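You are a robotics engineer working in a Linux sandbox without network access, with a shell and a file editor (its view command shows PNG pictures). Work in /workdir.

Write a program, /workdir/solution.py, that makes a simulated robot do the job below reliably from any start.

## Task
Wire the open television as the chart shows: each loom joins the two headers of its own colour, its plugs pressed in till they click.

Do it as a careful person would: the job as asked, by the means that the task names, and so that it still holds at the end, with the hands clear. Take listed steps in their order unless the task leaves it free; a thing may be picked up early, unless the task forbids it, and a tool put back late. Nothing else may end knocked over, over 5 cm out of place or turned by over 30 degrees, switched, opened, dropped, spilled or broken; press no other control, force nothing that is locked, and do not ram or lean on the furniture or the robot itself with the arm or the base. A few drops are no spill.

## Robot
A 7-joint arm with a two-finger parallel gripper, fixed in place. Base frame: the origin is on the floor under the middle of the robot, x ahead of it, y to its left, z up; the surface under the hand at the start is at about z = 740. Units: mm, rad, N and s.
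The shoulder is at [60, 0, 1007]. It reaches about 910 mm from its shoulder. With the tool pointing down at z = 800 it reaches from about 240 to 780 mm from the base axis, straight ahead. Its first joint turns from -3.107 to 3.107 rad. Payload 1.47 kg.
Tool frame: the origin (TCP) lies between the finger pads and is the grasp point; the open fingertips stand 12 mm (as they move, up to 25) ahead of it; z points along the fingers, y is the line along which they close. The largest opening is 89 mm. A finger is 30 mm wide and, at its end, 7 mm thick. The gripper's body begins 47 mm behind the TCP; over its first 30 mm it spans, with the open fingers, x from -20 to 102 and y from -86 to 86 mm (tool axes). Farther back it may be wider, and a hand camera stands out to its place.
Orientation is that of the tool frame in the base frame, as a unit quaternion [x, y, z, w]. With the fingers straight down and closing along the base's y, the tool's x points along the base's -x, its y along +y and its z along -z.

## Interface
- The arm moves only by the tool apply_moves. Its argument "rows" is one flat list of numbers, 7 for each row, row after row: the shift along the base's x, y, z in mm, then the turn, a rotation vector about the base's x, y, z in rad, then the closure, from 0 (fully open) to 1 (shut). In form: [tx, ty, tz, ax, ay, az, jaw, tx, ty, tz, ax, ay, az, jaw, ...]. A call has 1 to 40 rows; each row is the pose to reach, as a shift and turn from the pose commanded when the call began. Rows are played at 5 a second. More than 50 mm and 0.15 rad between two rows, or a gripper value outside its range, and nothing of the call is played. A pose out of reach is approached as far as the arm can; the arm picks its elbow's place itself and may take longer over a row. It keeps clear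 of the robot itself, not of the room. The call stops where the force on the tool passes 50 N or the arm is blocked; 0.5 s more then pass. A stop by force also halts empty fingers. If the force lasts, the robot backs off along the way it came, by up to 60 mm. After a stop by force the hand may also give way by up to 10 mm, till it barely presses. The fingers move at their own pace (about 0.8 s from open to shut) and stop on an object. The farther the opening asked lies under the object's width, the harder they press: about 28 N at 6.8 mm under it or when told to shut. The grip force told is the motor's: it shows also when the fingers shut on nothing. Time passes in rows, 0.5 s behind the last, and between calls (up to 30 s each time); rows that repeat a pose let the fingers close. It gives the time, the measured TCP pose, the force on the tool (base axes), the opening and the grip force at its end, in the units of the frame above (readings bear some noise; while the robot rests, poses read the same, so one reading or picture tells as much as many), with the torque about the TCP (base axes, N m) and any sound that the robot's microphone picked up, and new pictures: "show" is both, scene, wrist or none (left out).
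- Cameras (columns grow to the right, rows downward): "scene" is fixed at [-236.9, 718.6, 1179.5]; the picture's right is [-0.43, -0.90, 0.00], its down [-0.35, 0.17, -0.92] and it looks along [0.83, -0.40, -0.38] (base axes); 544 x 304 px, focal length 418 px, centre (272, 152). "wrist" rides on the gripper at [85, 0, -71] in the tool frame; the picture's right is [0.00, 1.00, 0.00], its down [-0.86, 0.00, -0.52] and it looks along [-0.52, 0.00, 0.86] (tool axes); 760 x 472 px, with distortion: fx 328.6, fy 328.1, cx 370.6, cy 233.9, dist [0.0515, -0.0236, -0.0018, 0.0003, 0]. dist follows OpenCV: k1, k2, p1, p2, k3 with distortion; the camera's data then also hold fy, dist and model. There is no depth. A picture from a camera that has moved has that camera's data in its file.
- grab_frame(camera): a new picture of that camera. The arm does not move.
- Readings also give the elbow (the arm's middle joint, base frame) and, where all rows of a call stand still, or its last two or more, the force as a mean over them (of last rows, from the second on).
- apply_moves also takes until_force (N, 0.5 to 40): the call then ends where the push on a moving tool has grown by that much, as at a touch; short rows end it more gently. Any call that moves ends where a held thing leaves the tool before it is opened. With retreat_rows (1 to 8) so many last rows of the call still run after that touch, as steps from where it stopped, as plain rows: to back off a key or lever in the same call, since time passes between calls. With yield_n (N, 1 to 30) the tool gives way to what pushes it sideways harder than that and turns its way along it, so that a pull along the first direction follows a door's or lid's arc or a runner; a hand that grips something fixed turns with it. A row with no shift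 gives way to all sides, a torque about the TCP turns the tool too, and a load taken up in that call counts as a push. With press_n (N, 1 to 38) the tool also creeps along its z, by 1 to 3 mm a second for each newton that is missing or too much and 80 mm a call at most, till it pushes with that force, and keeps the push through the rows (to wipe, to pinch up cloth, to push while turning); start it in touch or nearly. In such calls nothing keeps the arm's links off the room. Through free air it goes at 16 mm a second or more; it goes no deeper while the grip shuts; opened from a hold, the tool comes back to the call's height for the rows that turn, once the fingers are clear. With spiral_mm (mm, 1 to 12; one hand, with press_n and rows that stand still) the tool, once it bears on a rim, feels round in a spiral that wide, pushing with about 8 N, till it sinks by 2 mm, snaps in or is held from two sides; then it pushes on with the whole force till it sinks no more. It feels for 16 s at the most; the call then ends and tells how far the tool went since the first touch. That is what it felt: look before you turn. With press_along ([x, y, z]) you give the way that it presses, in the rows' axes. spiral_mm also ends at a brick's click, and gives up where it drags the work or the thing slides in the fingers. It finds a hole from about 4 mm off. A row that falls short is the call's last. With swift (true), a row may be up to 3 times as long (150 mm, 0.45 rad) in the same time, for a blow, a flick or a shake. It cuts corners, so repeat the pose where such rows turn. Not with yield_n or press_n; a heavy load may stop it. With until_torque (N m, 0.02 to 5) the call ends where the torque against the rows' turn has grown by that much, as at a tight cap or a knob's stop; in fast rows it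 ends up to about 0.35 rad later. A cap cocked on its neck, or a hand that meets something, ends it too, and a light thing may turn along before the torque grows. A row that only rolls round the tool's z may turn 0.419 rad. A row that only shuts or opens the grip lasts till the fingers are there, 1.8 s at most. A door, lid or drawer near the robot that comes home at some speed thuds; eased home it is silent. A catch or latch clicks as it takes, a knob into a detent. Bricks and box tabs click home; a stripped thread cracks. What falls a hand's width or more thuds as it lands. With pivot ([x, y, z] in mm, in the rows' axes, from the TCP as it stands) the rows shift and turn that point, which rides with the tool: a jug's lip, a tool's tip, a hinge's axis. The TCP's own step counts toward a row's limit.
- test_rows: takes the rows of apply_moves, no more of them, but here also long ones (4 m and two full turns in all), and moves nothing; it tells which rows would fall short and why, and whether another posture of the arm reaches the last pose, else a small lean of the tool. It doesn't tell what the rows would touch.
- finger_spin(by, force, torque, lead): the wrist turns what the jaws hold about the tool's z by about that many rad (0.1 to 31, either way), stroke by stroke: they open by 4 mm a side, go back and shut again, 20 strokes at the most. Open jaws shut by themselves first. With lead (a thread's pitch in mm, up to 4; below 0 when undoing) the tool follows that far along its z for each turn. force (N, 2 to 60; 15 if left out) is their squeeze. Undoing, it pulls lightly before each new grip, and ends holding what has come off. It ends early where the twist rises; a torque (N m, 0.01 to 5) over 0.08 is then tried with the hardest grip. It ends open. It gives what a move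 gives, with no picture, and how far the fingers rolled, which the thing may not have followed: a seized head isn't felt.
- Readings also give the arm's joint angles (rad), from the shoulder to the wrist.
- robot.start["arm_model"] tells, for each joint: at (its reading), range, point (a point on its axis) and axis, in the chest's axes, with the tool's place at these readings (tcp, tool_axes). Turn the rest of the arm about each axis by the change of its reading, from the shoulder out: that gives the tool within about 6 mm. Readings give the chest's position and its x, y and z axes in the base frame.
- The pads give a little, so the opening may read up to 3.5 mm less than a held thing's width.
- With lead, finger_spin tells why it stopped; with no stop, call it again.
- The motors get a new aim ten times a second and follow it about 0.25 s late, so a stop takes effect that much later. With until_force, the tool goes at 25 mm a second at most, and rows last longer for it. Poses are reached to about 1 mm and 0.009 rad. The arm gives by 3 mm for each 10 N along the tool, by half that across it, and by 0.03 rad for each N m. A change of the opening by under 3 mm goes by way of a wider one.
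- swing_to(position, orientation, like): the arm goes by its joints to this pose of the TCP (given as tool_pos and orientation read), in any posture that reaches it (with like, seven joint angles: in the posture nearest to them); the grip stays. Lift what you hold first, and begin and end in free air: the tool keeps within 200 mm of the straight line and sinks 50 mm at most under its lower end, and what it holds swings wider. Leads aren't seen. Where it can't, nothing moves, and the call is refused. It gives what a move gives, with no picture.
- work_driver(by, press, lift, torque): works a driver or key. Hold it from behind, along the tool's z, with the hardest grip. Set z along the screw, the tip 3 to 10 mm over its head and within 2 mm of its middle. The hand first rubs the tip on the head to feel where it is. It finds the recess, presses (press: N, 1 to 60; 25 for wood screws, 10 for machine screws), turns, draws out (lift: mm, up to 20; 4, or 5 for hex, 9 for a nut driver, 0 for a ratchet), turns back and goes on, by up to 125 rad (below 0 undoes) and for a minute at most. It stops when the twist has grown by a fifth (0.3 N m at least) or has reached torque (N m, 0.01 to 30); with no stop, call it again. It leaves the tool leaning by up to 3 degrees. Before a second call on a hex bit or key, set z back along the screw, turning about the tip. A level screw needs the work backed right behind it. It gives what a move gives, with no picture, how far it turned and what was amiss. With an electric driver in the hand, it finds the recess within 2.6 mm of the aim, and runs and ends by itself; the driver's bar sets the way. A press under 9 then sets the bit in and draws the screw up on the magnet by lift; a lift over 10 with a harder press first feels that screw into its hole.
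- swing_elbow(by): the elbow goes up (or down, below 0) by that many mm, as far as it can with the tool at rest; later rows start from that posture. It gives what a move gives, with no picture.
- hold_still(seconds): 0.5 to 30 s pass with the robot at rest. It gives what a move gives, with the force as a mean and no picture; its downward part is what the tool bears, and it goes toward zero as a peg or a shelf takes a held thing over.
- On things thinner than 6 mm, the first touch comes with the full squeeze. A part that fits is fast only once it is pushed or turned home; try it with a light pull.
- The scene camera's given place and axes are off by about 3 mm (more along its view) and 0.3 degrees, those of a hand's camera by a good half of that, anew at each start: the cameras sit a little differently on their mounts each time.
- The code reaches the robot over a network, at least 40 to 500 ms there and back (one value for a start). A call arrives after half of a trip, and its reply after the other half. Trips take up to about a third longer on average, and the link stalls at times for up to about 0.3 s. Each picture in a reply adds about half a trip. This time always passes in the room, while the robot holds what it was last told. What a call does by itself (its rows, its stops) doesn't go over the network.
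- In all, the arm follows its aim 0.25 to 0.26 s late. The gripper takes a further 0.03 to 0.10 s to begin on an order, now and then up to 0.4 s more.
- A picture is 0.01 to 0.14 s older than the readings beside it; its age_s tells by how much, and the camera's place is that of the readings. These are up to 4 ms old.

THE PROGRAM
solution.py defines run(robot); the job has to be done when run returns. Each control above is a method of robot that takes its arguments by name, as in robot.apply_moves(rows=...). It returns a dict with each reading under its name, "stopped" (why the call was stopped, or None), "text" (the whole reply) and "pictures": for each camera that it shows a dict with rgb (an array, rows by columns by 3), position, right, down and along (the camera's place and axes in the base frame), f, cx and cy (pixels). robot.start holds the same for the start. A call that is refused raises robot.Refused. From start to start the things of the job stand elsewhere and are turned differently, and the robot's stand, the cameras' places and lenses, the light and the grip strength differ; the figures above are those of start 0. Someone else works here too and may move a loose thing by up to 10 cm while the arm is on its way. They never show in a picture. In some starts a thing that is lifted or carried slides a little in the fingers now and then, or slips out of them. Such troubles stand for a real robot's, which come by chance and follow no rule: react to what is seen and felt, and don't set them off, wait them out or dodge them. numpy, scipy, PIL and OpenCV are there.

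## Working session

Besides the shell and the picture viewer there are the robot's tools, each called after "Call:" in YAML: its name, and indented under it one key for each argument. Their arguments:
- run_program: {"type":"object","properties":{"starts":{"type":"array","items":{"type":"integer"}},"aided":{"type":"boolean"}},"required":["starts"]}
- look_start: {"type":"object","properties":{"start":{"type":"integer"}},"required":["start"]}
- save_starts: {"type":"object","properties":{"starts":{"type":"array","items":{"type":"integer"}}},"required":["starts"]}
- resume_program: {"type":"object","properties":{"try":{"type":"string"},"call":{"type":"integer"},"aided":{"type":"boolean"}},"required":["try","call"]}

Start 0 reads:
time: 0.0
tool_pos: [276.8, 426.7, 1006.6]
orientation: [0.0, 1.0, 0.0, 0.0]
wrist_force: [0.7, 0.1, -0.5]
torque: [0.01, 0.0, 0.02]
opening: 88.7
grasp_force: 0.1
joint angles: [1.052, 0.007, 0.049, 1.92, 0.0, 1.216, -2.04]
elbow: [83.2, 48.4, 1302.2]
chest position: [-0.2, -0.1, 1007.0]
chest axes: [[1.0, 0.0, 0.0], [0.0, 1.0, 0.0], [0.0, 0.0, 1.0]]
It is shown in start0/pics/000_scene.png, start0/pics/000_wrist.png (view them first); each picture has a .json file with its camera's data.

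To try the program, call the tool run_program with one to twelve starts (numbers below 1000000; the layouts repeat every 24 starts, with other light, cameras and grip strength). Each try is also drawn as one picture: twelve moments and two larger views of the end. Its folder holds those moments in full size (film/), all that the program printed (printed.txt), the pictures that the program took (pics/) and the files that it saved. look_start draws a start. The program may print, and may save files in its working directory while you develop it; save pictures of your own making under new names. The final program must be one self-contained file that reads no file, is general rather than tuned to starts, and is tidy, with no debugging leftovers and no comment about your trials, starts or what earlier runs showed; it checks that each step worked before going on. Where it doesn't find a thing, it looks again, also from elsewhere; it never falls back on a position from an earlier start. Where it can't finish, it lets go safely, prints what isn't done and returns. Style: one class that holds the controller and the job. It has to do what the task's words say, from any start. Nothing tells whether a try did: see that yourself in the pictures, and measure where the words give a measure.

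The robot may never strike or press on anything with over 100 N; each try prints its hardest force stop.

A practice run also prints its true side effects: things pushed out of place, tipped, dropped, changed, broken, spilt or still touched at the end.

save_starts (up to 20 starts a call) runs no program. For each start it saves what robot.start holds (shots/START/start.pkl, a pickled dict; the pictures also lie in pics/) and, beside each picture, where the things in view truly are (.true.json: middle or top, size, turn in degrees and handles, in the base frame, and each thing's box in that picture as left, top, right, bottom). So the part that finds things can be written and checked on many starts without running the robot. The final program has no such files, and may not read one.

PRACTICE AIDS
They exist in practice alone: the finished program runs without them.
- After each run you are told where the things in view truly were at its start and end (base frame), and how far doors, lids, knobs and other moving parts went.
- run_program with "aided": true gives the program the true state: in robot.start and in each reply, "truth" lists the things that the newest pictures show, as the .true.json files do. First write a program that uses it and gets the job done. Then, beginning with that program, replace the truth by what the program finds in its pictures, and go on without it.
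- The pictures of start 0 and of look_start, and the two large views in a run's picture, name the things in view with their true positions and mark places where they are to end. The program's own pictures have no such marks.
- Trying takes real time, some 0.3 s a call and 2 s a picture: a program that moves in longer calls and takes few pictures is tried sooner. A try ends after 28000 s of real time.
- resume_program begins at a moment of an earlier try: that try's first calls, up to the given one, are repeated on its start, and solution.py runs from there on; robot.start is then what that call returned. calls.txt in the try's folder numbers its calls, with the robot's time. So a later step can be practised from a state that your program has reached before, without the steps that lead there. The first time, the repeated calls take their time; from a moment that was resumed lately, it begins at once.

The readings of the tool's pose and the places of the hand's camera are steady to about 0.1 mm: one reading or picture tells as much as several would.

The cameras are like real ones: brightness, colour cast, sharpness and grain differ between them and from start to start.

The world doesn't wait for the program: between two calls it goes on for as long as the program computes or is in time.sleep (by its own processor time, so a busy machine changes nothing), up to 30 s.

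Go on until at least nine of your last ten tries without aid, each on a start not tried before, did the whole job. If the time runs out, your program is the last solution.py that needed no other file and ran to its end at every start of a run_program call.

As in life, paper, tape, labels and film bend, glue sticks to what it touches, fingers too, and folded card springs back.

```bash
cd /workdir; ls -laR . | head -50; cat start0/pics/*.json; nproc; free -g
```

```text
.:
total 16
drwxr-xr-x  4 agent agent 4096 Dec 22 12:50 .
drwxr-xr-x 22 root  root  4096 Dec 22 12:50 ..
drwxr-xr-x  2 agent agent 4096 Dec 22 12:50 pics
drwxr-xr-x  3 agent agent 4096 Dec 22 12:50 start0

./pics:
total 8
drwxr-xr-x 2 agent agent 4096 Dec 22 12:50 .
drwxr-xr-x 4 agent agent 4096 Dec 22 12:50 ..

./start0:
total 12
drwxr-xr-x 3 agent agent 4096 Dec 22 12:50 .
drwxr-xr-x 4 agent agent 4096 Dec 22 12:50 ..
drwxr-xr-x 2 agent agent 4096 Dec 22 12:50 pics

./start0/pics:
total 764
drwxr-xr-x 2 agent agent   4096 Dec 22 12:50 .
drwxr-xr-x 3 agent agent   4096 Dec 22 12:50 ..
-rw-r--r-- 1 agent agent    197 Jan  1  1970 000_scene.json
-rw-r--r-- 1 agent agent 267702 Jan  1  1970 000_scene.png
-rw-r--r-- 1 agent agent    273 Jan  1  1970 000_wrist.json
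-rw-r--r-- 1 agent agent 494563 Jan  1  1970 000_wrist.png
{"position": [-236.9, 718.6, 1179.5], "right": [-0.4331, -0.9013, 0.0], "down": [-0.3467, 0.1666, -0.9231], "along": [0.832, -0.3998, -0.3847], "f": 417.6, "cx": 272.0, "cy": 152.0, "age_s": 0.084}{"position": [191.3, 426.2, 1077.0], "right": [0.0007, 1.0, 0.0003], "down": [0.8568, -0.0007, 0.5157], "along": [0.5157, -0.0001, -0.8568], "f": 328.6, "cx": 370.6, "cy": 233.9, "fy": 328.1, "dist": [0.0515, -0.0236, -0.0018, 0.0003, 0], "model": "radial", "age_s": 0.077}2
               total        used        free      shared  buff/cache   available
Mem:               3           0           3           0           0           3
Swap:              0           0           0
```

View /workdir/start0/pics/000_scene.png

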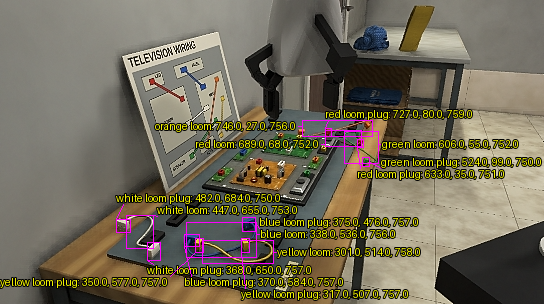

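View /workdir/start0/pics/000_wrist.png

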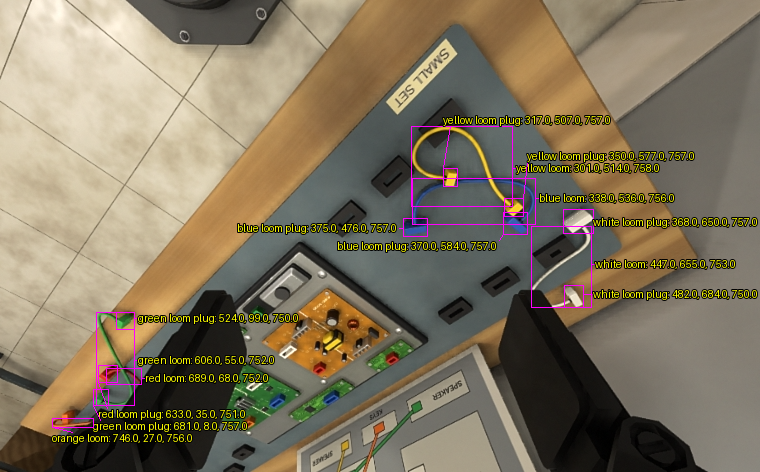

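Call:
save_starts:
  starts: [0,1,2,3,4,5,6,7,8,9,10,11]

```text
shots/0: start.pkl, pics/000_scene.true.json, pics/000_wrist.true.json
shots/1: start.pkl, pics/000_scene.true.json, pics/000_wrist.true.json
shots/2: start.pkl, pics/000_scene.true.json, pics/000_wrist.true.json
shots/3: start.pkl, pics/000_scene.true.json, pics/000_wrist.true.json
shots/4: start.pkl, pics/000_scene.true.json, pics/000_wrist.true.json
shots/5: start.pkl, pics/000_scene.true.json, pics/000_wrist.true.json
shots/6: start.pkl, pics/000_scene.true.json, pics/000_wrist.true.json
shots/7: start.pkl, pics/000_scene.true.json, pics/000_wrist.true.json
shots/8: start.pkl, pics/000_scene.true.json, pics/000_wrist.true.json
shots/9: start.pkl, pics/000_scene.true.json, pics/000_wrist.true.json
shots/10: start.pkl, pics/000_scene.true.json, pics/000_wrist.true.json
shots/11: start.pkl, pics/000_scene.true.json, pics/000_wrist.true.json
```

Call:
look_start:
  start: 1

```text
time: 0.0
tool_pos: [246.0, -320.1, 1083.1]
orientation: [0.0, 1.0, 0.0, 0.0]
wrist_force: [0.5, -1.1, -0.3]
torque: [-0.06, -0.01, -0.01]
opening: 88.9
grasp_force: 0.1
joint angles: [-1.021, -0.367, -0.019, 2.072, -0.007, 1.435, 2.103]
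elbow: [29.9, 47.3, 1295.9]
chest position: [-0.1, -0.1, 1006.9]
chest axes: [[1.0, 0.0, 0.0], [0.0, 1.0, 0.0], [0.0, 0.0, 1.0]]
pictures: runs/002_start1/pics/000_scene.png, runs/002_start1/pics/000_wrist.png
```

```bash
cd /workdir; ls shots/0 shots/0/pics; python3 -c "
import json,pickle
for c in ['scene','wrist']:
  d=json.load(open('shots/0/pics/000_%s.true.json'%c))
  print(c,type(d))
  for t in (d if isinstance(d,list) else d.items()): print(t)
s=pickle.load(open('shots/0/start.pkl','rb'))
for k,v in s.items():
  if k!='pictures': print(k,v)
print({k:(v if k!='rgb' else v.shape) for k,v in s['pictures']['wrist'].items()})
"
```

```text
shots/0:
pics
start.pkl

shots/0/pics:
000_scene.json
000_scene.png
000_scene.true.json
000_wrist.json
000_wrist.png
000_wrist.true.json
scene <class 'dict'>
('time_s', 0.0)
('things', [{'name': 'white loom', 'centre': [447.0, 655.0, 753.0], 'corners': [[372.0, 654.0, 763.0], [496.0, 640.0, 750.0], [486.0, 680.0, 756.0], [372.0, 654.0, 763.0]], 'top_z': 763.0, 'box': [126, 215, 153, 248]}, {'name': 'white loom plug', 'centre': [368.0, 650.0, 757.0], 'size': [24.0, 9.0, 20.0], 'yaw': -44.0, 'tilt': 1, 'foot_top_z': [747.0, 767.0], 'box': [147, 242, 160, 260]}, {'name': 'white loom plug', 'centre': [482.0, 684.0, 750.0], 'size': [24.0, 9.0, 20.0], 'yaw': -143.0, 'tilt': 2, 'foot_top_z': [740.0, 761.0], 'box': [116, 219, 130, 232]}, {'name': 'red loom', 'centre': [689.0, 68.0, 752.0], 'corners': [[628.0, 38.0, 757.0], [743.0, 62.0, 749.0], [740.0, 79.0, 749.0], [621.0, 53.0, 754.0]], 'top_z': 764.0, 'box': [325, 130, 361, 146]}, {'name': 'red loom plug', 'centre': [727.0, 80.0, 759.0], 'size': [14.0, 9.0, 20.0], 'yaw': -177.0, 'tilt': 9, 'foot_top_z': [748.0, 770.0], 'box': [325, 128, 331, 136]}, {'name': 'red loom plug', 'centre': [633.0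, 35.0, 751.0], 'size': [14.0, 9.0, 20.0], 'yaw': 44.0, 'tilt': 11, 'foot_top_z': [739.0, 762.0], 'box': [357, 139, 363, 147]}, {'name': 'blue loom', 'centre': [338.0, 536.0, 756.0], 'corners': [[336.0, 481.0, 758.0], [369.0, 475.0, 763.0], [365.0, 588.0, 763.0], [334.0, 593.0, 755.0]], 'top_z': 764.0, 'box': [186, 222, 256, 257]}, {'name': 'blue loom plug', 'centre': [375.0, 476.0, 757.0], 'size': [24.0, 9.0, 20.0], 'yaw': 101.0, 'tilt': 3, 'foot_top_z': [747.0, 767.0], 'box': [242, 217, 255, 231]}, {'name': 'blue loom plug', 'centre': [370.0, 584.0, 757.0], 'size': [24.0, 9.0, 20.0], 'yaw': 51.0, 'tilt': 0, 'foot_top_z': [747.0, 767.0], 'box': [184, 234, 199, 246]}, {'name': 'green loom', 'centre': [606.0, 55.0, 752.0], 'corners': [[516.0, 69.0, 746.0], [684.0, 13.0, 763.0], [691.0, 45.0, 760.0], [520.0, 93.0, 754.0]], 'top_z': 763.0, 'box': [344, 131, 378, 163]}, {'name': 'green loom plug', 'centre': [524.0, 99.0, 750.0], 'size': [14.0, 9.0, 20.0], 'yaw': 152.0, 'tilt': 17, 'foot_top_z': [739.0, 761.0], 'box': [362, 157, 369, 166]}, {'name': 'green loom plug', 'centre': [681.0, 8.0, 757.0], 'size': [14.0, 9.0, 20.0], 'yaw': -39.0, 'tilt': 0, 'foot_top_z': [747.0, 767.0]}, {'name': 'yellow loom', 'centre': [301.0, 514.0, 758.0], 'corners': [[272.0, 485.0, 757.0], [301.0, 470.0, 759.0], [347.0, 573.0, 763.0], [347.0, 573.0, 763.0]], 'top_z': 763.0, 'box': [202, 240, 273, 263]}, {'name': 'yellow loom plug', 'centre': [317.0, 507.0, 757.0], 'size': [14.0, 9.0, 20.0], 'yaw': 174.0, 'tilt': 1, 'foot_top_z': [747.0, 767.0], 'box': [241, 238, 249, 252]}, {'name': 'yellow loom plug', 'centre': [350.0, 577.0, 757.0], 'size': [14.0, 9.0, 20.0], 'yaw': 142.0, 'tilt': 0, 'foot_top_z': [747.0, 767.0], 'box': [195, 238, 203, 252]}, {'name': 'orange loom', 'centre': [746.0, 27.0, 756.0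], 'corners': [[739.0, -88.0, 768.0], [741.0, -89.0, 759.0], [758.0, 149.0, 759.0], [750.0, 150.0, 754.0]], 'top_z': 771.0, 'box': [302, 120, 372, 136]}])
wrist <class 'dict'>
('time_s', 0.0)
('things', [{'name': 'white loom', 'centre': [447.0, 655.0, 753.0], 'corners': [[372.0, 654.0, 763.0], [496.0, 640.0, 750.0], [486.0, 680.0, 756.0], [372.0, 654.0, 763.0]], 'top_z': 763.0, 'box': [531, 226, 591, 307]}, {'name': 'white loom plug', 'centre': [368.0, 650.0, 757.0], 'size': [24.0, 9.0, 20.0], 'yaw': -44.0, 'tilt': 1, 'foot_top_z': [747.0, 767.0], 'box': [563, 209, 593, 233]}, {'name': 'white loom plug', 'centre': [482.0, 684.0, 750.0], 'size': [24.0, 9.0, 20.0], 'yaw': -143.0, 'tilt': 2, 'foot_top_z': [740.0, 761.0], 'box': [564, 285, 583, 307]}, {'name': 'red loom', 'centre': [689.0, 68.0, 752.0], 'corners': [[628.0, 38.0, 757.0], [743.0, 62.0, 749.0], [740.0, 79.0, 749.0], [621.0, 53.0, 754.0]], 'top_z': 764.0, 'box': [106, 368, 141, 384]}, {'name': 'red loom plug', 'centre': [727.0, 80.0, 759.0], 'size': [14.0, 9.0, 20.0], 'yaw': -177.0, 'tilt': 9, 'foot_top_z': [748.0, 770.0]}, {'name': 'red loom plug', 'centre': [633.0, 35.0, 751.0], 'size': [14.0, 9.0, 20.0], 'yaw': 44.0, 'tilt': 11, 'foot_top_z': [739.0, 762.0], 'box': [98, 365, 117, 382]}, {'name': 'blue loom', 'centre': [338.0, 536.0, 756.0], 'corners': [[336.0, 481.0, 758.0], [369.0, 475.0, 763.0], [365.0, 588.0, 763.0], [334.0, 593.0, 755.0]], 'top_z': 764.0, 'box': [412, 178, 535, 224]}, {'name': 'blue loom plug', 'centre': [375.0, 476.0, 757.0], 'size': [24.0, 9.0, 20.0], 'yaw': 101.0, 'tilt': 3, 'foot_top_z': [747.0, 767.0], 'box': [403, 218, 427, 236]}, {'name': 'blue loom plug', 'centre': [370.0, 584.0, 757.0], 'size': [24.0, 9.0, 20.0], 'yaw': 51.0, 'tilt': 0, 'foot_top_z': [747.0, 767.0], 'box': [503,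 212, 527, 234]}, {'name': 'green loom', 'centre': [606.0, 55.0, 752.0], 'corners': [[516.0, 69.0, 746.0], [684.0, 13.0, 763.0], [691.0, 45.0, 760.0], [520.0, 93.0, 754.0]], 'top_z': 763.0, 'box': [96, 312, 134, 405]}, {'name': 'green loom plug', 'centre': [524.0, 99.0, 750.0], 'size': [14.0, 9.0, 20.0], 'yaw': 152.0, 'tilt': 17, 'foot_top_z': [739.0, 761.0], 'box': [116, 312, 134, 329]}, {'name': 'green loom plug', 'centre': [681.0, 8.0, 757.0], 'size': [14.0, 9.0, 20.0], 'yaw': -39.0, 'tilt': 0, 'foot_top_z': [747.0, 767.0], 'box': [93, 389, 108, 405]}, {'name': 'yellow loom', 'centre': [301.0, 514.0, 758.0], 'corners': [[272.0, 485.0, 757.0], [301.0, 470.0, 759.0], [347.0, 573.0, 763.0], [347.0, 573.0, 763.0]], 'top_z': 763.0, 'box': [411, 126, 512, 206]}, {'name': 'yellow loom plug', 'centre': [317.0, 507.0, 757.0], 'size': [14.0, 9.0, 20.0], 'yaw': 174.0, 'tilt': 1, 'foot_top_z': [747.0, 767.0], 'box': [443, 168, 457, 186]}, {'name': 'yellow loom plug', 'centre': [350.0, 577.0, 757.0], 'size': [14.0, 9.0, 20.0], 'yaw': 142.0, 'tilt': 0, 'foot_top_z': [747.0, 767.0], 'box': [504, 198, 523, 216]}, {'name': 'orange loom', 'centre': [746.0, 27.0, 756.0], 'corners': [[739.0, -88.0, 768.0], [741.0, -89.0, 759.0], [758.0, 149.0, 759.0], [750.0, 150.0, 754.0]], 'top_z': 771.0, 'box': [52, 418, 93, 427]}])
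stopped None
text time: 0.0
tool_pos: [276.8, 426.7, 1006.6]
orientation: [0.0, 1.0, 0.0, 0.0]
wrist_force: [0.7, 0.1, -0.5]
torque: [0.01, 0.0, 0.02]
opening: 88.7
grasp_force: 0.1
joint angles: [1.052, 0.007, 0.049, 1.92, 0.0, 1.216, -2.04]
elbow: [83.2, 48.4, 1302.2]
chest position: [-0.2, -0.1, 1007.0]
chest axes: [[1.0, 0.0, 0.0], [0.0, 1.0, 0.0], [0.0, 0.0, 1.0]]
time 0.0
tool_pos [276.8, 426.7, 1006.6]
orientation [0.0, 1.0, 0.0, 0.0]
wrist_force [0.7, 0.1, -0.5]
torque [0.01, 0.0, 0.02]
opening 88.7
grasp_force 0.1
joint angles [1.052, 0.007, 0.049, 1.92, 0.0, 1.216, -2.04]
elbow [83.2, 48.4, 1302.2]
chest position [-0.2, -0.1, 1007.0]
chest axes [[1.0, 0.0, 0.0], [0.0, 1.0, 0.0], [0.0, 0.0, 1.0]]
arm_model {'at': [1.05226, 0.00663, 0.04869, 1.91899, -0.00052, 1.2158, -2.04046], 'range': [[-3.05433, 3.05433], [-2.02458, 2.05949], [-3.05433, 3.05433], [-0.05236, 3.15905], [-3.05433, 3.05433], [-1.65806, 3.10669], [-3.05433, 3.05433]], 'point': [[60.0, 0.0, 0.0], [60.0, 0.0, 0.0], [61.0, 1.7, 293.0], [84.7, 48.5, 292.6], [242.3, 358.9, 246.3], [242.3, 358.9, 246.3], [276.7, 426.7, 149.3]], 'axis': [[0.0, 0.0, 1.0], [-0.8685, 0.4957, 0.0], [0.0033, 0.0058, 1.0], [-0.8916, 0.4528, 0.0003], [0.4245, 0.8361, -0.3475], [-0.8917, 0.4526, -0.0001], [0.0001, 0.0, -1.0]], 'slides': [False, False, False, False, False, False, False], 'tcp': [276.8, 426.7, -0.5], 'tool_axes': [[-1.0, 0.0001, -0.0001], [0.0001, 1.0, 0.0], [0.0001, 0.0, -1.0]]}
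{'position': array([ 191.3,  426.2, 1077. ]), 'right': array([7.e-04, 1.e+00, 3.e-04]), 'down': array([ 8.568e-01, -7.000e-04,  5.157e-01]), 'along': array([ 5.157e-01, -1.000e-04, -8.568e-01]), 'f': 328.6, 'cx': 370.6, 'cy': 233.9, 'fy': 328.1, 'dist': array([ 0.0515, -0.0236, -0.0018,  0.0003,  0.    ]), 'model': 'radial', 'age_s': 0.077, 'rgb': (472, 760, 3)}
```

View /workdir/runs/002_start1/pics/000_scene.png

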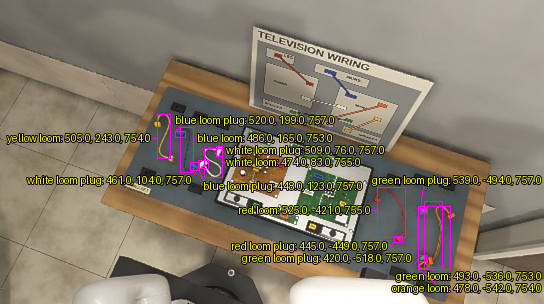

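View /workdir/runs/002_start1/pics/000_wrist.png

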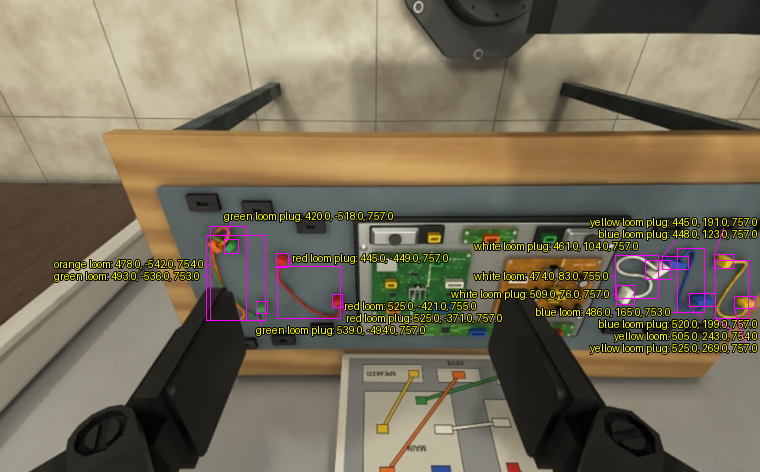

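Call:
save_starts:
  starts: [12,13,14,15,16,17,18,19,20,21,22,23]

```text
shots/12: start.pkl, pics/000_scene.true.json, pics/000_wrist.true.json
shots/13: start.pkl, pics/000_scene.true.json, pics/000_wrist.true.json
shots/14: start.pkl, pics/000_scene.true.json, pics/000_wrist.true.json
shots/15: start.pkl, pics/000_scene.true.json, pics/000_wrist.true.json
shots/16: start.pkl, pics/000_scene.true.json, pics/000_wrist.true.json
shots/17: start.pkl, pics/000_scene.true.json, pics/000_wrist.true.json
shots/18: start.pkl, pics/000_scene.true.json, pics/000_wrist.true.json
shots/19: start.pkl, pics/000_scene.true.json, pics/000_wrist.true.json
shots/20: start.pkl, pics/000_scene.true.json, pics/000_wrist.true.json
shots/21: start.pkl, pics/000_scene.true.json, pics/000_wrist.true.json
shots/22: start.pkl, pics/000_scene.true.json, pics/000_wrist.true.json
shots/23: start.pkl, pics/000_scene.true.json, pics/000_wrist.true.json
```

```bash
cd /workdir; mkdir -p v; cat > mont.py <<'E'
import cv2,sys,numpy as np
def mont(ims,nc):
    h=max(i.shape[0] for i in ims);w=max(i.shape[1] for i in ims)
    nr=(len(ims)+nc-1)//nc
    M=np.zeros((nr*h,nc*w,3),np.uint8)
    for k,i in enumerate(ims):
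        M[k//nc*h:k//nc*h+i.shape[0],k%nc*w:k%nc*w+i.shape[1]]=i
    return M
E
python3 -c "
from mont import *
import json,pickle
for c,n,nc in (('scene',12,3),('wrist',6,2)):
  for g in range(24//n):
    ims=[]
    for s in range(g*n,g*n+n):
        i=cv2.imread(f'shots/{s}/pics/000_{c}.png'); cv2.putText(i,str(s),(5,25),0,0.8,(0,0,255),2); ims.append(i)
    cv2.imwrite(f'v/{c}{g}.png',mont(ims,nc))
for s in range(24):
  st=pickle.load(open(f'shots/{s}/start.pkl','rb'))
  print(s,st['tool_pos'],st['orientation'],st['chest position'],st['pictures']['scene']['position'],st['pictures']['scene']['f'],st['pictures']['wrist']['f'])
  seen=[]
  for c in ['scene','wrist']:
    for t in json.load(open(f'shots/{s}/pics/000_{c}.true.json'))['things']:
      if 'plug' in t['name']:
        k=(t['name'].split()[0],t['centre'],t['size'][0],t['yaw'],t['tilt'])
        if k not in seen: seen.append(k)
      elif 'loom' not in t['name']: print(t)
  print('   ',len(seen),'; '.join('%s %d,%d,%d w%d y%d t%d'%(k[0][0],*k[1],*k[2:]) for k in sorted(seen)))
"
```

```text
0 [276.8, 426.7, 1006.6] [0.0, 1.0, 0.0, 0.0] [-0.2, -0.1, 1007.0] [-236.9  718.6 1179.5] 417.6 328.6
    10 b 370,584,757 w24 y51 t0; b 375,476,757 w24 y101 t3; g 524,99,750 w14 y152 t17; g 681,8,757 w14 y-39 t0; r 633,35,751 w14 y44 t11; r 727,80,759 w14 y-177 t9; w 368,650,757 w24 y-44 t1; w 482,684,750 w24 y-143 t2; y 317,507,757 w14 y174 t1; y 350,577,757 w14 y142 t0
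1 [246.0, -320.1, 1083.1] [0.0, 1.0, 0.0, 0.0] [-0.1, -0.1, 1006.9] [ 227.2 -179.4 1832.9] 406.4 328.6
    10 b 448,123,757 w24 y77 t3; b 520,199,757 w24 y-79 t0; g 420,-518,757 w14 y136 t0; g 539,-494,757 w14 y-87 t1; r 445,-449,757 w14 y-116 t0; r 525,-371,757 w14 y-80 t0; w 461,104,757 w24 y145 t0; w 509,76,757 w24 y-1 t1; y 445,191,757 w14 y8 t0; y 525,269,757 w14 y-69 t1
2 [390.8, 23.0, 1065.9] [0.0, 1.0, 0.0, 0.0] [-0.0, -0.0, 1007.1] [ 317.6   42.2 1844.9] 417.6 328.6
    10 b 267,441,757 w24 y52 t9; b 273,596,757 w24 y-101 t3; g 811,51,757 w14 y134 t6; g 845,-4,757 w14 y135 t5; o 742,-91,757 w18 y-125 t0; o 793,70,757 w18 y64 t1; r 667,33,757 w14 y66 t2; r 699,100,757 w14 y129 t1; w 318,390,757 w24 y92 t0; w 322,546,757 w24 y-87 t0
3 [405.2, 233.1, 1091.0] [0.0, 1.0, 0.0, 0.0] [-0.0, 0.1, 1007.0] [ 433.7 -587.7 1442.5] 417.6 328.6
    10 b 268,511,757 w24 y-72 t6; b 273,667,757 w24 y-17 t1; g 792,199,757 w14 y-88 t4; g 870,110,757 w14 y85 t0; o 684,99,757 w18 y148 t1; o 775,-29,757 w18 y34 t0; r 389,144,750 w14 y-145 t11; r 551,28,751 w14 y-17 t10; w 222,437,757 w24 y94 t0; w 313,518,760 w24 y-100 t32
4 [171.3, 360.4, 1045.9] [0.0, 1.0, 0.0, 0.0] [-0.1, 0.1, 1006.9] [ 245.4   98.1 1756.6] 417.6 328.6
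    10 b 335,578,757 w24 y-123 t0; b 507,602,757 w24 y-158 t1; g 724,19,757 w14 y-59 t0; g 772,218,757 w14 y39 t1; r 693,86,757 w14 y53 t0; r 734,206,757 w14 y-127 t1; w 323,541,757 w24 y-43 t0; w 347,600,757 w24 y-78 t0; y 275,582,757 w14 y153 t1; y 281,659,757 w14 y93 t0
5 [418.9, 107.8, 1074.5] [0.0, 1.0, 0.0, 0.0] [-0.1, -0.1, 1007.1] [-108.6  850.9 1106.4] 417.6 328.6
    10 b 400,321,757 w24 y55 t2; b 428,427,757 w24 y-113 t0; g 321,-238,757 w14 y-7 t0; o 533,-389,758 w18 y178 t12; r 351,-278,757 w14 y-90 t2; r 473,-170,757 w14 y34 t11; w 410,304,757 w24 y131 t0; w 459,276,757 w24 y-140 t1; y 451,318,757 w14 y-91 t5; y 636,288,750 w14 y-38 t3
6 [392.6, 305.0, 1005.9] [0.0, 1.0, 0.0, 0.0] [-0.1, 0.2, 1007.0] [ 649.  -511.7 1425.3] 352.0 328.6
    10 b 339,510,757 w24 y-136 t0; b 363,570,757 w24 y75 t0; g 650,117,757 w14 y-43 t0; g 705,-73,750 w14 y-16 t5; r 728,51,757 w14 y-28 t0; r 770,170,757 w14 y41 t0; w 358,507,757 w24 y-169 t0; w 383,565,757 w24 y-158 t0; y 289,510,757 w14 y138 t5; y 317,625,757 w14 y-158 t2
7 [382.5, -24.6, 1062.9] [0.0, 1.0, 0.0, 0.0] [0.0, -0.0, 1007.0] [ 322.1   74.9 1861. ] 417.6 328.6
    10 b 372,618,757 w24 y90 t1; b 497,556,750 w24 y-106 t12; g 756,-82,757 w14 y39 t3; g 795,-57,757 w14 y18 t1; o 758,-244,750 w18 y27 t0; o 863,-1,757 w18 y-167 t1; r 738,-38,757 w14 y140 t0; r 740,73,757 w14 y-43 t0; w 220,270,750 w24 y125 t0; w 329,137,750 w24 y-35 t3
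8 [126.8, 372.9, 1089.4] [0.0, 1.0, 0.0, 0.0] [-0.1, 0.1, 1007.1] [ 299.3   40.1 1885.5] 417.6 328.6
    10 b 339,440,757 w24 y113 t0; b 363,499,757 w24 y94 t0; g 807,112,757 w14 y-130 t0; o 782,-46,757 w18 y-159 t4; o 863,69,757 w18 y-159 t2; r 770,99,757 w14 y95 t0; w 358,435,757 w24 y145 t0; w 382,494,757 w24 y-65 t0; y 350,704,750 w14 y140 t6; y 393,643,757 w14 y114 t3
9 [492.6, -206.5, 986.6] [0.0, 1.0, 0.0, 0.0] [-0.0, -0.1, 1007.1] [ -10.8 -835.4 1379.7] 352.0 328.6
    10 b 450,121,757 w24 y103 t0; b 520,199,757 w24 y-177 t0; g 376,-549,757 w14 y177 t0; g 550,-441,757 w14 y151 t0; o 421,-536,757 w18 y-19 t1; o 560,-511,757 w18 y5 t0; r 401,-479,757 w14 y87 t1; r 515,-424,757 w14 y135 t0; w 349,107,758 w24 y-175 t8; w 390,202,757 w24 y-151 t3
10 [384.1, 169.2, 1063.5] [0.0, 1.0, 0.0, 0.001] [-0.0, 0.0, 1007.0] [ 636.6 -504.5 1414.3] 361.1 328.6
    10 b 309,569,757 w24 y-72 t7; g 554,0,750 w14 y-116 t4; g 681,19,757 w14 y-156 t2; o 777,-56,757 w18 y155 t1; o 858,60,757 w18 y-43 t1; r 703,68,757 w14 y58 t0; r 734,135,757 w14 y-44 t0; w 201,422,757 w24 y-43 t7; w 324,552,757 w24 y-107 t12; y 414,588,757 w14 y58 t1
11 [446.4, 293.0, 1048.8] [0.0, 1.0, 0.0, 0.0] [0.0, 0.1, 1007.1] [  82.2  235.2 1815.8] 405.2 328.6
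    10 b 127,581,757 w24 y-13 t0; b 151,640,757 w24 y66 t0; g 494,1,750 w14 y130 t7; g 603,-27,751 w14 y-118 t8; o 616,181,757 w18 y118 t4; o 695,307,750 w18 y86 t11; r 516,122,757 w14 y-114 t0; r 557,241,757 w14 y74 t0; w 146,576,757 w24 y98 t0; w 170,635,757 w24 y-122 t0
12 [464.1, 263.8, 992.9] [0.0, 1.0, 0.0, 0.0] [-0.0, -0.0, 1006.9] [-351.8  672.7 1151.4] 417.6 328.6
{'name': 'open television', 'centre': [527.0, 230.0, 763.0], 'size': [380.0, 235.0, 33.0], 'yaw': -45.0, 'tilt': 0, 'foot_top_z': [747.0, 780.0], 'box': [206, 130, 342, 200]}
{'name': 'job board', 'centre': [527.0, 230.0, 747.0], 'size': [900.0, 320.0, 15.0], 'yaw': -45.0, 'tilt': 0, 'foot_top_z': [740.0, 755.0], 'box': [114, 110, 369, 286]}
{'name': 'open television', 'centre': [527.0, 230.0, 763.0], 'size': [380.0, 235.0, 33.0], 'yaw': -45.0, 'tilt': 0, 'foot_top_z': [747.0, 780.0], 'box': [140, -15, 566, 344]}
{'name': 'job board', 'centre': [527.0, 230.0, 747.0], 'size': [900.0, 320.0, 15.0], 'yaw': -45.0, 'tilt': 0, 'foot_top_z': [740.0, 755.0], 'box': [26, -14, 766, 426]}
    8 b 188,486,758 w24 y180 t6; b 207,574,753 w24 y-30 t21; g 725,-122,757 w14 y-160 t7; o 690,-180,751 w18 y-137 t14; w 323,399,757 w24 y-160 t1; w 347,458,757 w24 y46 t1; y 262,644,751 w14 y-63 t12; y 267,558,757 w14 y146 t7
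13 [60.9, 355.6, 1086.5] [0.0, 1.0, 0.0, 0.0] [-0.0, 0.1, 1006.9] [-482.6  558.2 1169.3] 417.6 328.6
    10 b 91,560,757 w24 y113 t9; b 170,446,757 w24 y120 t8; g 640,-51,750 w14 y-75 t7; o 793,140,757 w18 y-156 t1; r 728,86,757 w14 y160 t17; r 876,92,761 w14 y-123 t31; w 288,505,757 w24 y-159 t0; w 312,565,757 w24 y-29 t0; y 365,510,757 w14 y164 t2; y 409,637,757 w14 y-117 t3
14 [471.3, 251.0, 1012.3] [0.0, 1.0, 0.0, 0.0] [-0.0, -0.0, 1006.9] [-534.8  477.8 1128. ] 417.6 328.6
    10 b 197,581,757 w24 y-115 t0; b 222,640,757 w24 y-118 t1; g 618,54,757 w14 y-40 t0; g 665,254,757 w14 y177 t0; r 597,175,757 w14 y-137 t2; r 601,199,757 w14 y-81 t1; w 151,787,750 w24 y-120 t8; w 276,775,757 w24 y132 t1; y 38,704,750 w14 y-151 t3; y 110,592,757 w14 y-150 t0
15 [458.9, 272.9, 988.7] [0.0, 1.0, 0.0, 0.0] [-0.1, -0.1, 1007.0] [ 402.4 -720.5 1179.1] 417.6 328.6
{'name': 'open television', 'centre': [491.0, 336.0, 763.0], 'size': [380.0, 235.0, 33.0], 'yaw': -45.0, 'tilt': 0, 'foot_top_z': [747.0, 780.0], 'box': [200, 150, 359, 212]}
{'name': 'job board', 'centre': [491.0, 336.0, 747.0], 'size': [900.0, 320.0, 15.0], 'yaw': -45.0, 'tilt': 0, 'foot_top_z': [740.0, 755.0], 'box': [136, 135, 465, 266]}
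{'name': 'open television', 'centre': [491.0, 336.0, 763.0], 'size': [380.0, 235.0, 33.0], 'yaw': -45.0, 'tilt': 0, 'foot_top_z': [747.0, 780.0], 'box': [226, -15, 694, 334]}
{'name': 'job board', 'centre': [491.0, 336.0, 747.0], 'size': [900.0, 320.0, 15.0], 'yaw': -45.0, 'tilt': 0, 'foot_top_z': [740.0, 755.0], 'box': [89, -15, 766, 421]}
    9 b 291,574,757 w24 y-103 t1; g 689,-16,757 w14 y131 t2; g 736,183,757 w14 y-152 t1; o 715,21,760 w18 y177 t14; o 792,140,757 w18 y-68 t1; r 657,51,757 w14 y163 t0; r 699,170,757 w14 y-39 t0; w 212,711,750 w24 y-146 t5; w 321,550,757 w24 y-27 t10
16 [382.4, 291.5, 1092.4] [0.0, 1.0, 0.0, 0.0] [-0.1, -0.1, 1007.1] [ 458.5 -425.2 1591.2] 376.2 328.6
    10 b 233,546,757 w24 y19 t0; b 256,605,757 w24 y-81 t1; g 654,19,757 w14 y167 t0; g 702,218,757 w14 y-100 t6; o 748,253,757 w18 y-138 t0; o 804,114,757 w18 y3 t3; r 422,170,750 w14 y-57 t7; r 543,72,757 w14 y140 t1; w 252,542,758 w24 y31 t6; w 277,600,757 w24 y7 t2
17 [380.7, -263.4, 1062.6] [0.0, 1.0, 0.0, 0.0] [0.0, -0.1, 1007.1] [ 163.8  678.4 1370.1] 401.3 328.6
    10 b 450,221,757 w24 y37 t0; b 509,247,757 w24 y-50 t0; g 467,-335,757 w14 y-21 t1; g 501,-289,757 w14 y-57 t3; r 292,-381,750 w14 y-150 t0; r 461,-506,757 w14 y33 t4; w 461,204,757 w24 y-126 t0; w 520,229,757 w24 y-9 t0; y 692,199,751 w14 y149 t14; y 692,255,751 w14 y-96 t31
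18 [171.9, 482.5, 1023.6] [0.0, 1.0, 0.0, 0.0] [0.0, -0.0, 1006.9] [-457.1  659.6 1133.1] 417.6 328.6
    10 b 156,649,757 w24 y-81 t1; b 162,546,757 w24 y-153 t0; g 467,72,757 w14 y134 t6; g 575,60,757 w14 y32 t4; o 693,101,759 w18 y-174 t28; r 551,87,757 w14 y106 t3; w 59,456,757 w24 y-84 t4; w 139,376,757 w24 y16 t4; y 57,568,757 w14 y127 t4; y 93,576,757 w14 y-122 t6
19 [217.3, 318.1, 1079.9] [0.0, 1.0, 0.0, 0.0] [0.1, 0.0, 1007.1] [-387.7  552.4 1225.6] 417.6 328.6
    10 b 258,390,757 w24 y-23 t2; b 262,543,757 w24 y28 t3; g 557,-83,750 w14 y99 t6; g 710,-194,750 w14 y175 t3; r 775,49,757 w14 y103 t6; r 830,6,757 w14 y-104 t1; w 287,434,757 w24 y-12 t2; w 342,449,757 w24 y24 t1; y 215,486,757 w14 y70 t0; y 243,544,757 w14 y40 t0
20 [401.1, 352.6, 1037.1] [0.0, 1.0, 0.0, 0.0] [0.0, -0.1, 1007.0] [ 165.9 -137.4 1814.1] 417.6 328.6
    9 b 451,171,757 w24 y126 t0; b 509,196,757 w24 y26 t0; g 376,-498,757 w14 y-123 t1; o 421,-486,757 w18 y34 t1; o 560,-461,757 w18 y-24 t0; w 362,160,757 w24 y89 t3; w 428,301,757 w24 y111 t1; y 356,106,757 w14 y-66 t0; y 480,175,758 w14 y116 t9
21 [415.5, 323.8, 1073.0] [0.0, 1.0, 0.0, 0.0] [-0.1, -0.1, 1007.1] [ 599.6 -517.9 1493.1] 391.2 328.6
{'name': 'open television', 'centre': [421.0, 336.0, 763.0], 'size': [380.0, 235.0, 33.0], 'yaw': -45.0, 'tilt': 0, 'foot_top_z': [747.0, 780.0], 'box': [200, 124, 339, 226]}
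{'name': 'job board', 'centre': [421.0, 336.0, 747.0], 'size': [900.0, 320.0, 15.0], 'yaw': -45.0, 'tilt': 0, 'foot_top_z': [740.0, 755.0], 'box': [156, 92, 426, 304]}
{'name': 'open television', 'centre': [421.0, 336.0, 763.0], 'size': [380.0, 235.0, 33.0], 'yaw': -45.0, 'tilt': 0, 'foot_top_z': [747.0, 780.0], 'box': [203, -15, 589, 273]}
{'name': 'job board', 'centre': [421.0, 336.0, 747.0], 'size': [900.0, 320.0, 15.0], 'yaw': -45.0, 'tilt': 0, 'foot_top_z': [740.0, 755.0], 'box': [86, -15, 751, 364]}
    7 g 747,150,757 w14 y-10 t5; g 757,38,757 w14 y128 t3; o 669,178,757 w18 y23 t1; o 836,196,750 w18 y94 t0; r 587,51,757 w14 y-15 t1; r 628,170,757 w14 y-170 t2; w 315,554,757 w24 y176 t2
22 [335.7, 400.0, 1034.1] [0.0, 1.0, 0.0, 0.0] [0.0, 0.1, 1006.9] [ 558.9 -619.8 1259.1] 334.3 328.6
    10 b 303,475,757 w24 y27 t0; b 328,534,757 w24 y141 t2; g 722,-51,757 w14 y84 t16; g 770,149,757 w14 y43 t15; r 720,301,757 w14 y141 t2; r 748,317,750 w14 y178 t4; w 140,431,750 w24 y-122 t2; w 240,512,757 w24 y24 t7; y 258,479,757 w14 y134 t7; y 285,591,757 w14 y-95 t4
23 [434.3, 310.7, 1008.1] [0.0, 1.0, 0.0, 0.0] [-0.1, -0.1, 1007.0] [ 414.  -642.8 1426.8] 391.1 328.6
    10 b 111,475,757 w24 y27 t4; b 149,597,757 w24 y-178 t2; g 566,-74,750 w14 y-38 t8; g 697,-69,757 w14 y43 t1; o 757,224,757 w18 y-34 t2; o 848,21,750 w18 y155 t0; r 519,7,750 w14 y-87 t9; r 601,-112,750 w14 y-67 t10; w 170,383,757 w24 y-116 t5; w 173,433,757 w24 y153 t1
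```

View /workdir/v/scene0.png

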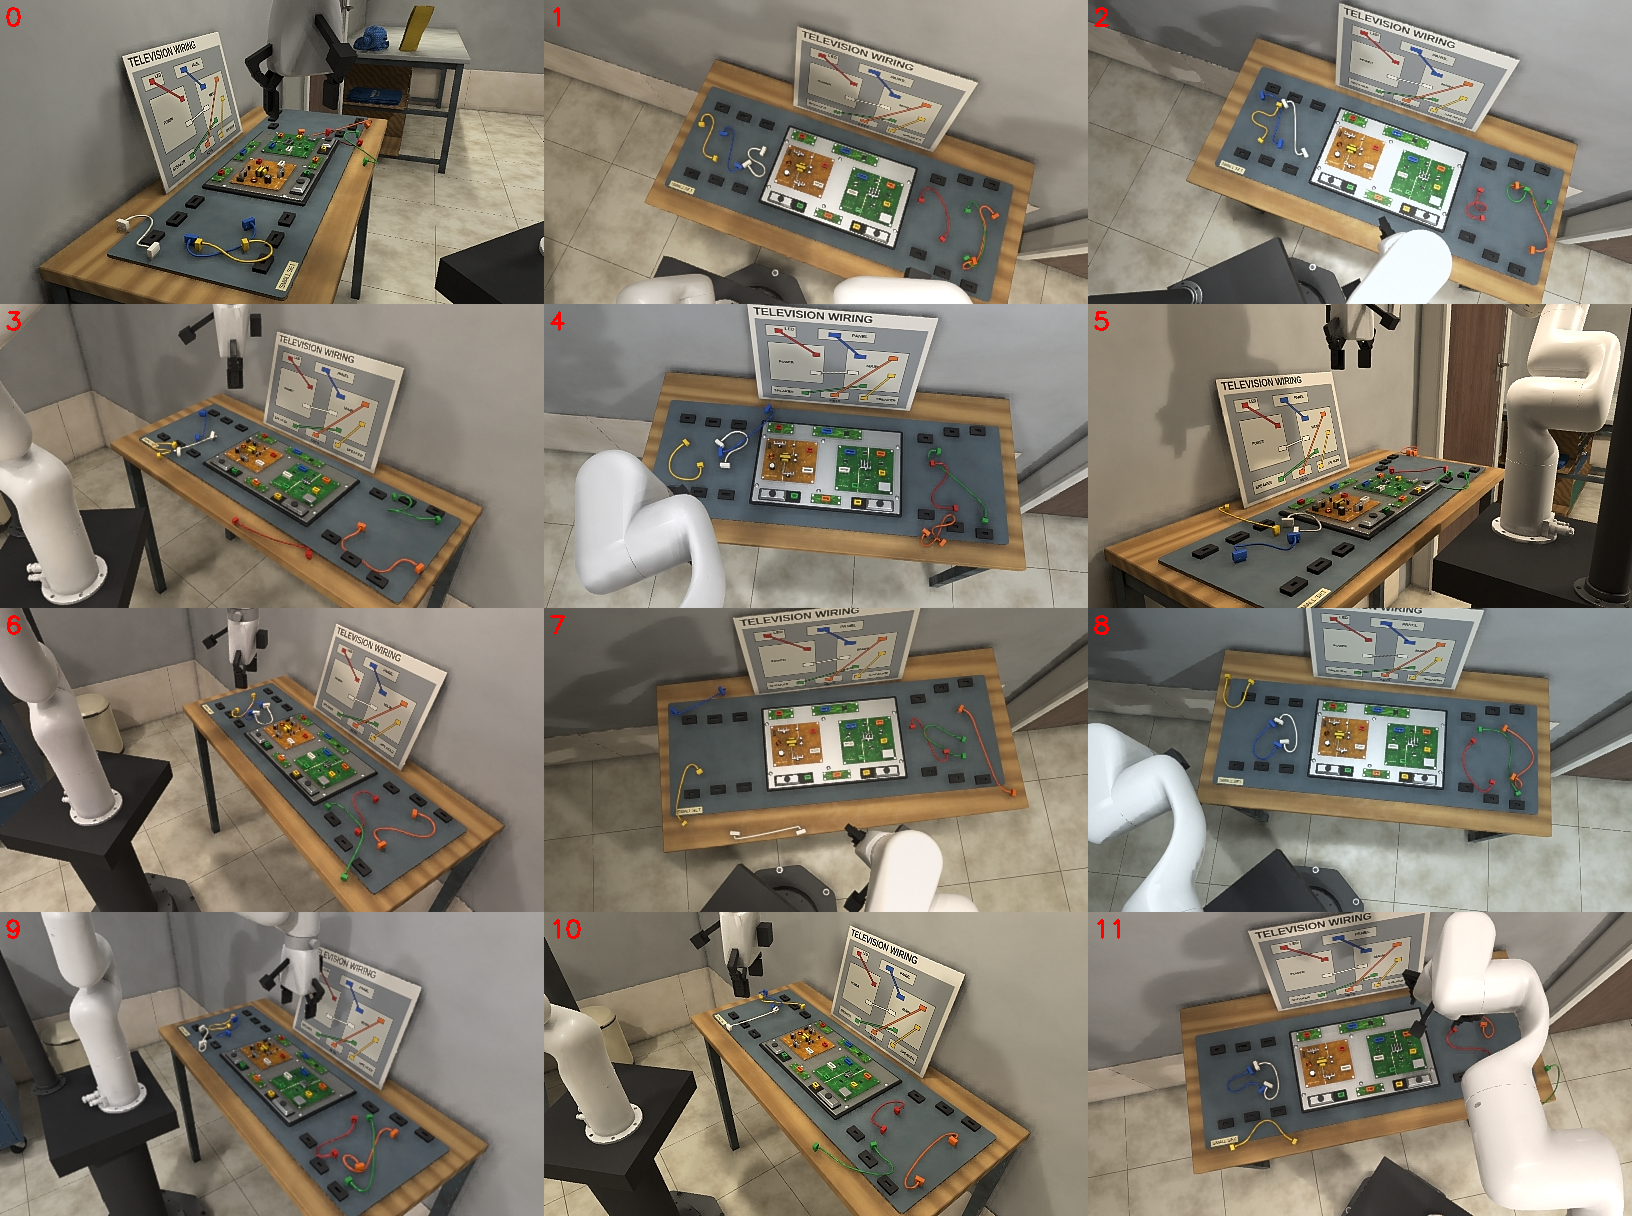

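View /workdir/v/wrist0.png

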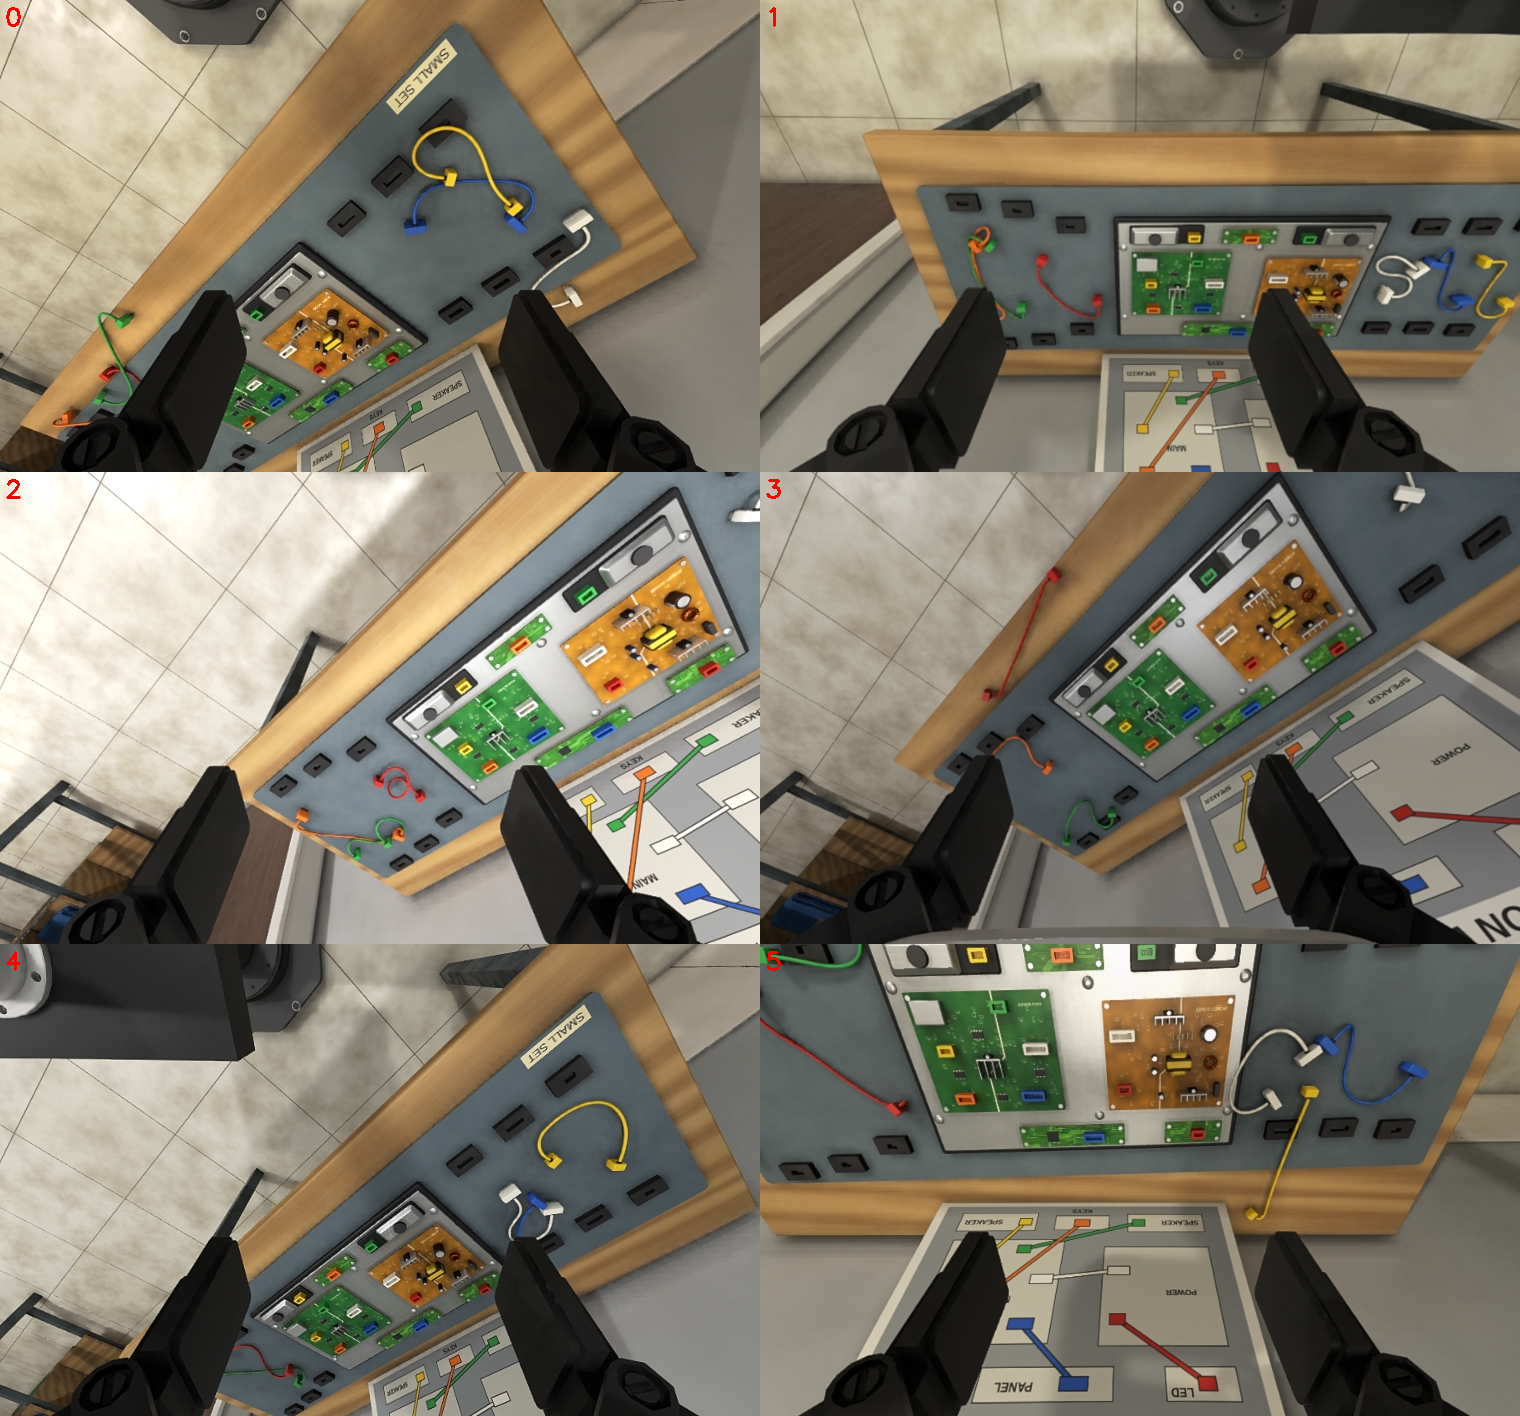

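```bash
cd /workdir; cat > lib0.py <<'E'
import numpy as np, pickle, time, os
from scipy.spatial.transform import Rotation as Rot
def down(yaw):
    return Rot.from_euler('z',yaw)*Rot.from_quat([0,1,0,0])
class Arm:
    def __init__(s,robot):
        s.r=robot; s.last=robot.start
        s.p=np.array(s.last['tool_pos'],float); s.R=Rot.from_quat(s.last['orientation']); s.jaw=1-s.last['opening']/89
        s.jaw=min(max(s.jaw,0),1); s.log=[]
    def go(s,p=None,R=None,jaw=None,step=40,rstep=0.14,hold=0,show='none',**kw):
        p=s.p if p is None else np.array(p,float); R=s.R if R is None else R; jaw=s.jaw if jaw is None else jaw
        d=p-s.p; rv=(R*s.R.inv()).as_rotvec()
        n=max(1,int(np.ceil(max(np.linalg.norm(d)/step,np.linalg.norm(rv)/rstep))))
        rows=[]
        for i in list(range(1,n+1))+[n]*hold: rows+=list(d*i/n)+list(rv*i/n)+[jaw]
        o=s.r.apply_moves(rows=[float(x) for x in rows],show=show,**kw)
        s.last=o; s.jaw=jaw
        if o['stopped'] or kw.get('press_n'):
            s.p=np.array(o['tool_pos'],float); s.R=Rot.from_quat(o['orientation'])
        else: s.p=p; s.R=R
        s.log.append(o)
        return o
    def pr(s,tag=''):
        print(tag,' | '.join(l for l in s.last['text'].split('\n') if not l.startswith(('chest','elbow','joint'))))
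E
cat lib0.py - > solution.py <<'E'
def run(robot):
    a=Arm(robot)
    print(os.getcwd(), [m for m in dir(robot) if not m.startswith('_')])
    print(robot.start.keys())
    t=time.time()
    a.go([490,300,960],down(np.radians(45)),hold=2,show='both'); a.pr()
    print(a.last['truth'])
    a.go([520,330,900],down(np.radians(45)),hold=2,show='wrist'); a.pr()
    a.go([560,260,830],down(np.radians(45)),hold=2,show='wrist'); a.pr()
    print(a.last['truth'])
    a.go([450,380,830],down(np.radians(45)),hold=2,show='wrist'); a.pr()
    a.go([375,476,820],down(np.radians(11)),hold=2,show='wrist'); a.pr()
    a.go([375,476,795],down(np.radians(11)),hold=2,show='wrist'); a.pr()
    a.go([375,476,795],down(np.radians(101)),hold=2,show='wrist'); a.pr()
    a.go([375,476,795],down(np.radians(191)),hold=2,show='wrist'); a.pr()
    print(a.last['truth'])
    print(time.time()-t)
E
```

```text
(no output)
```

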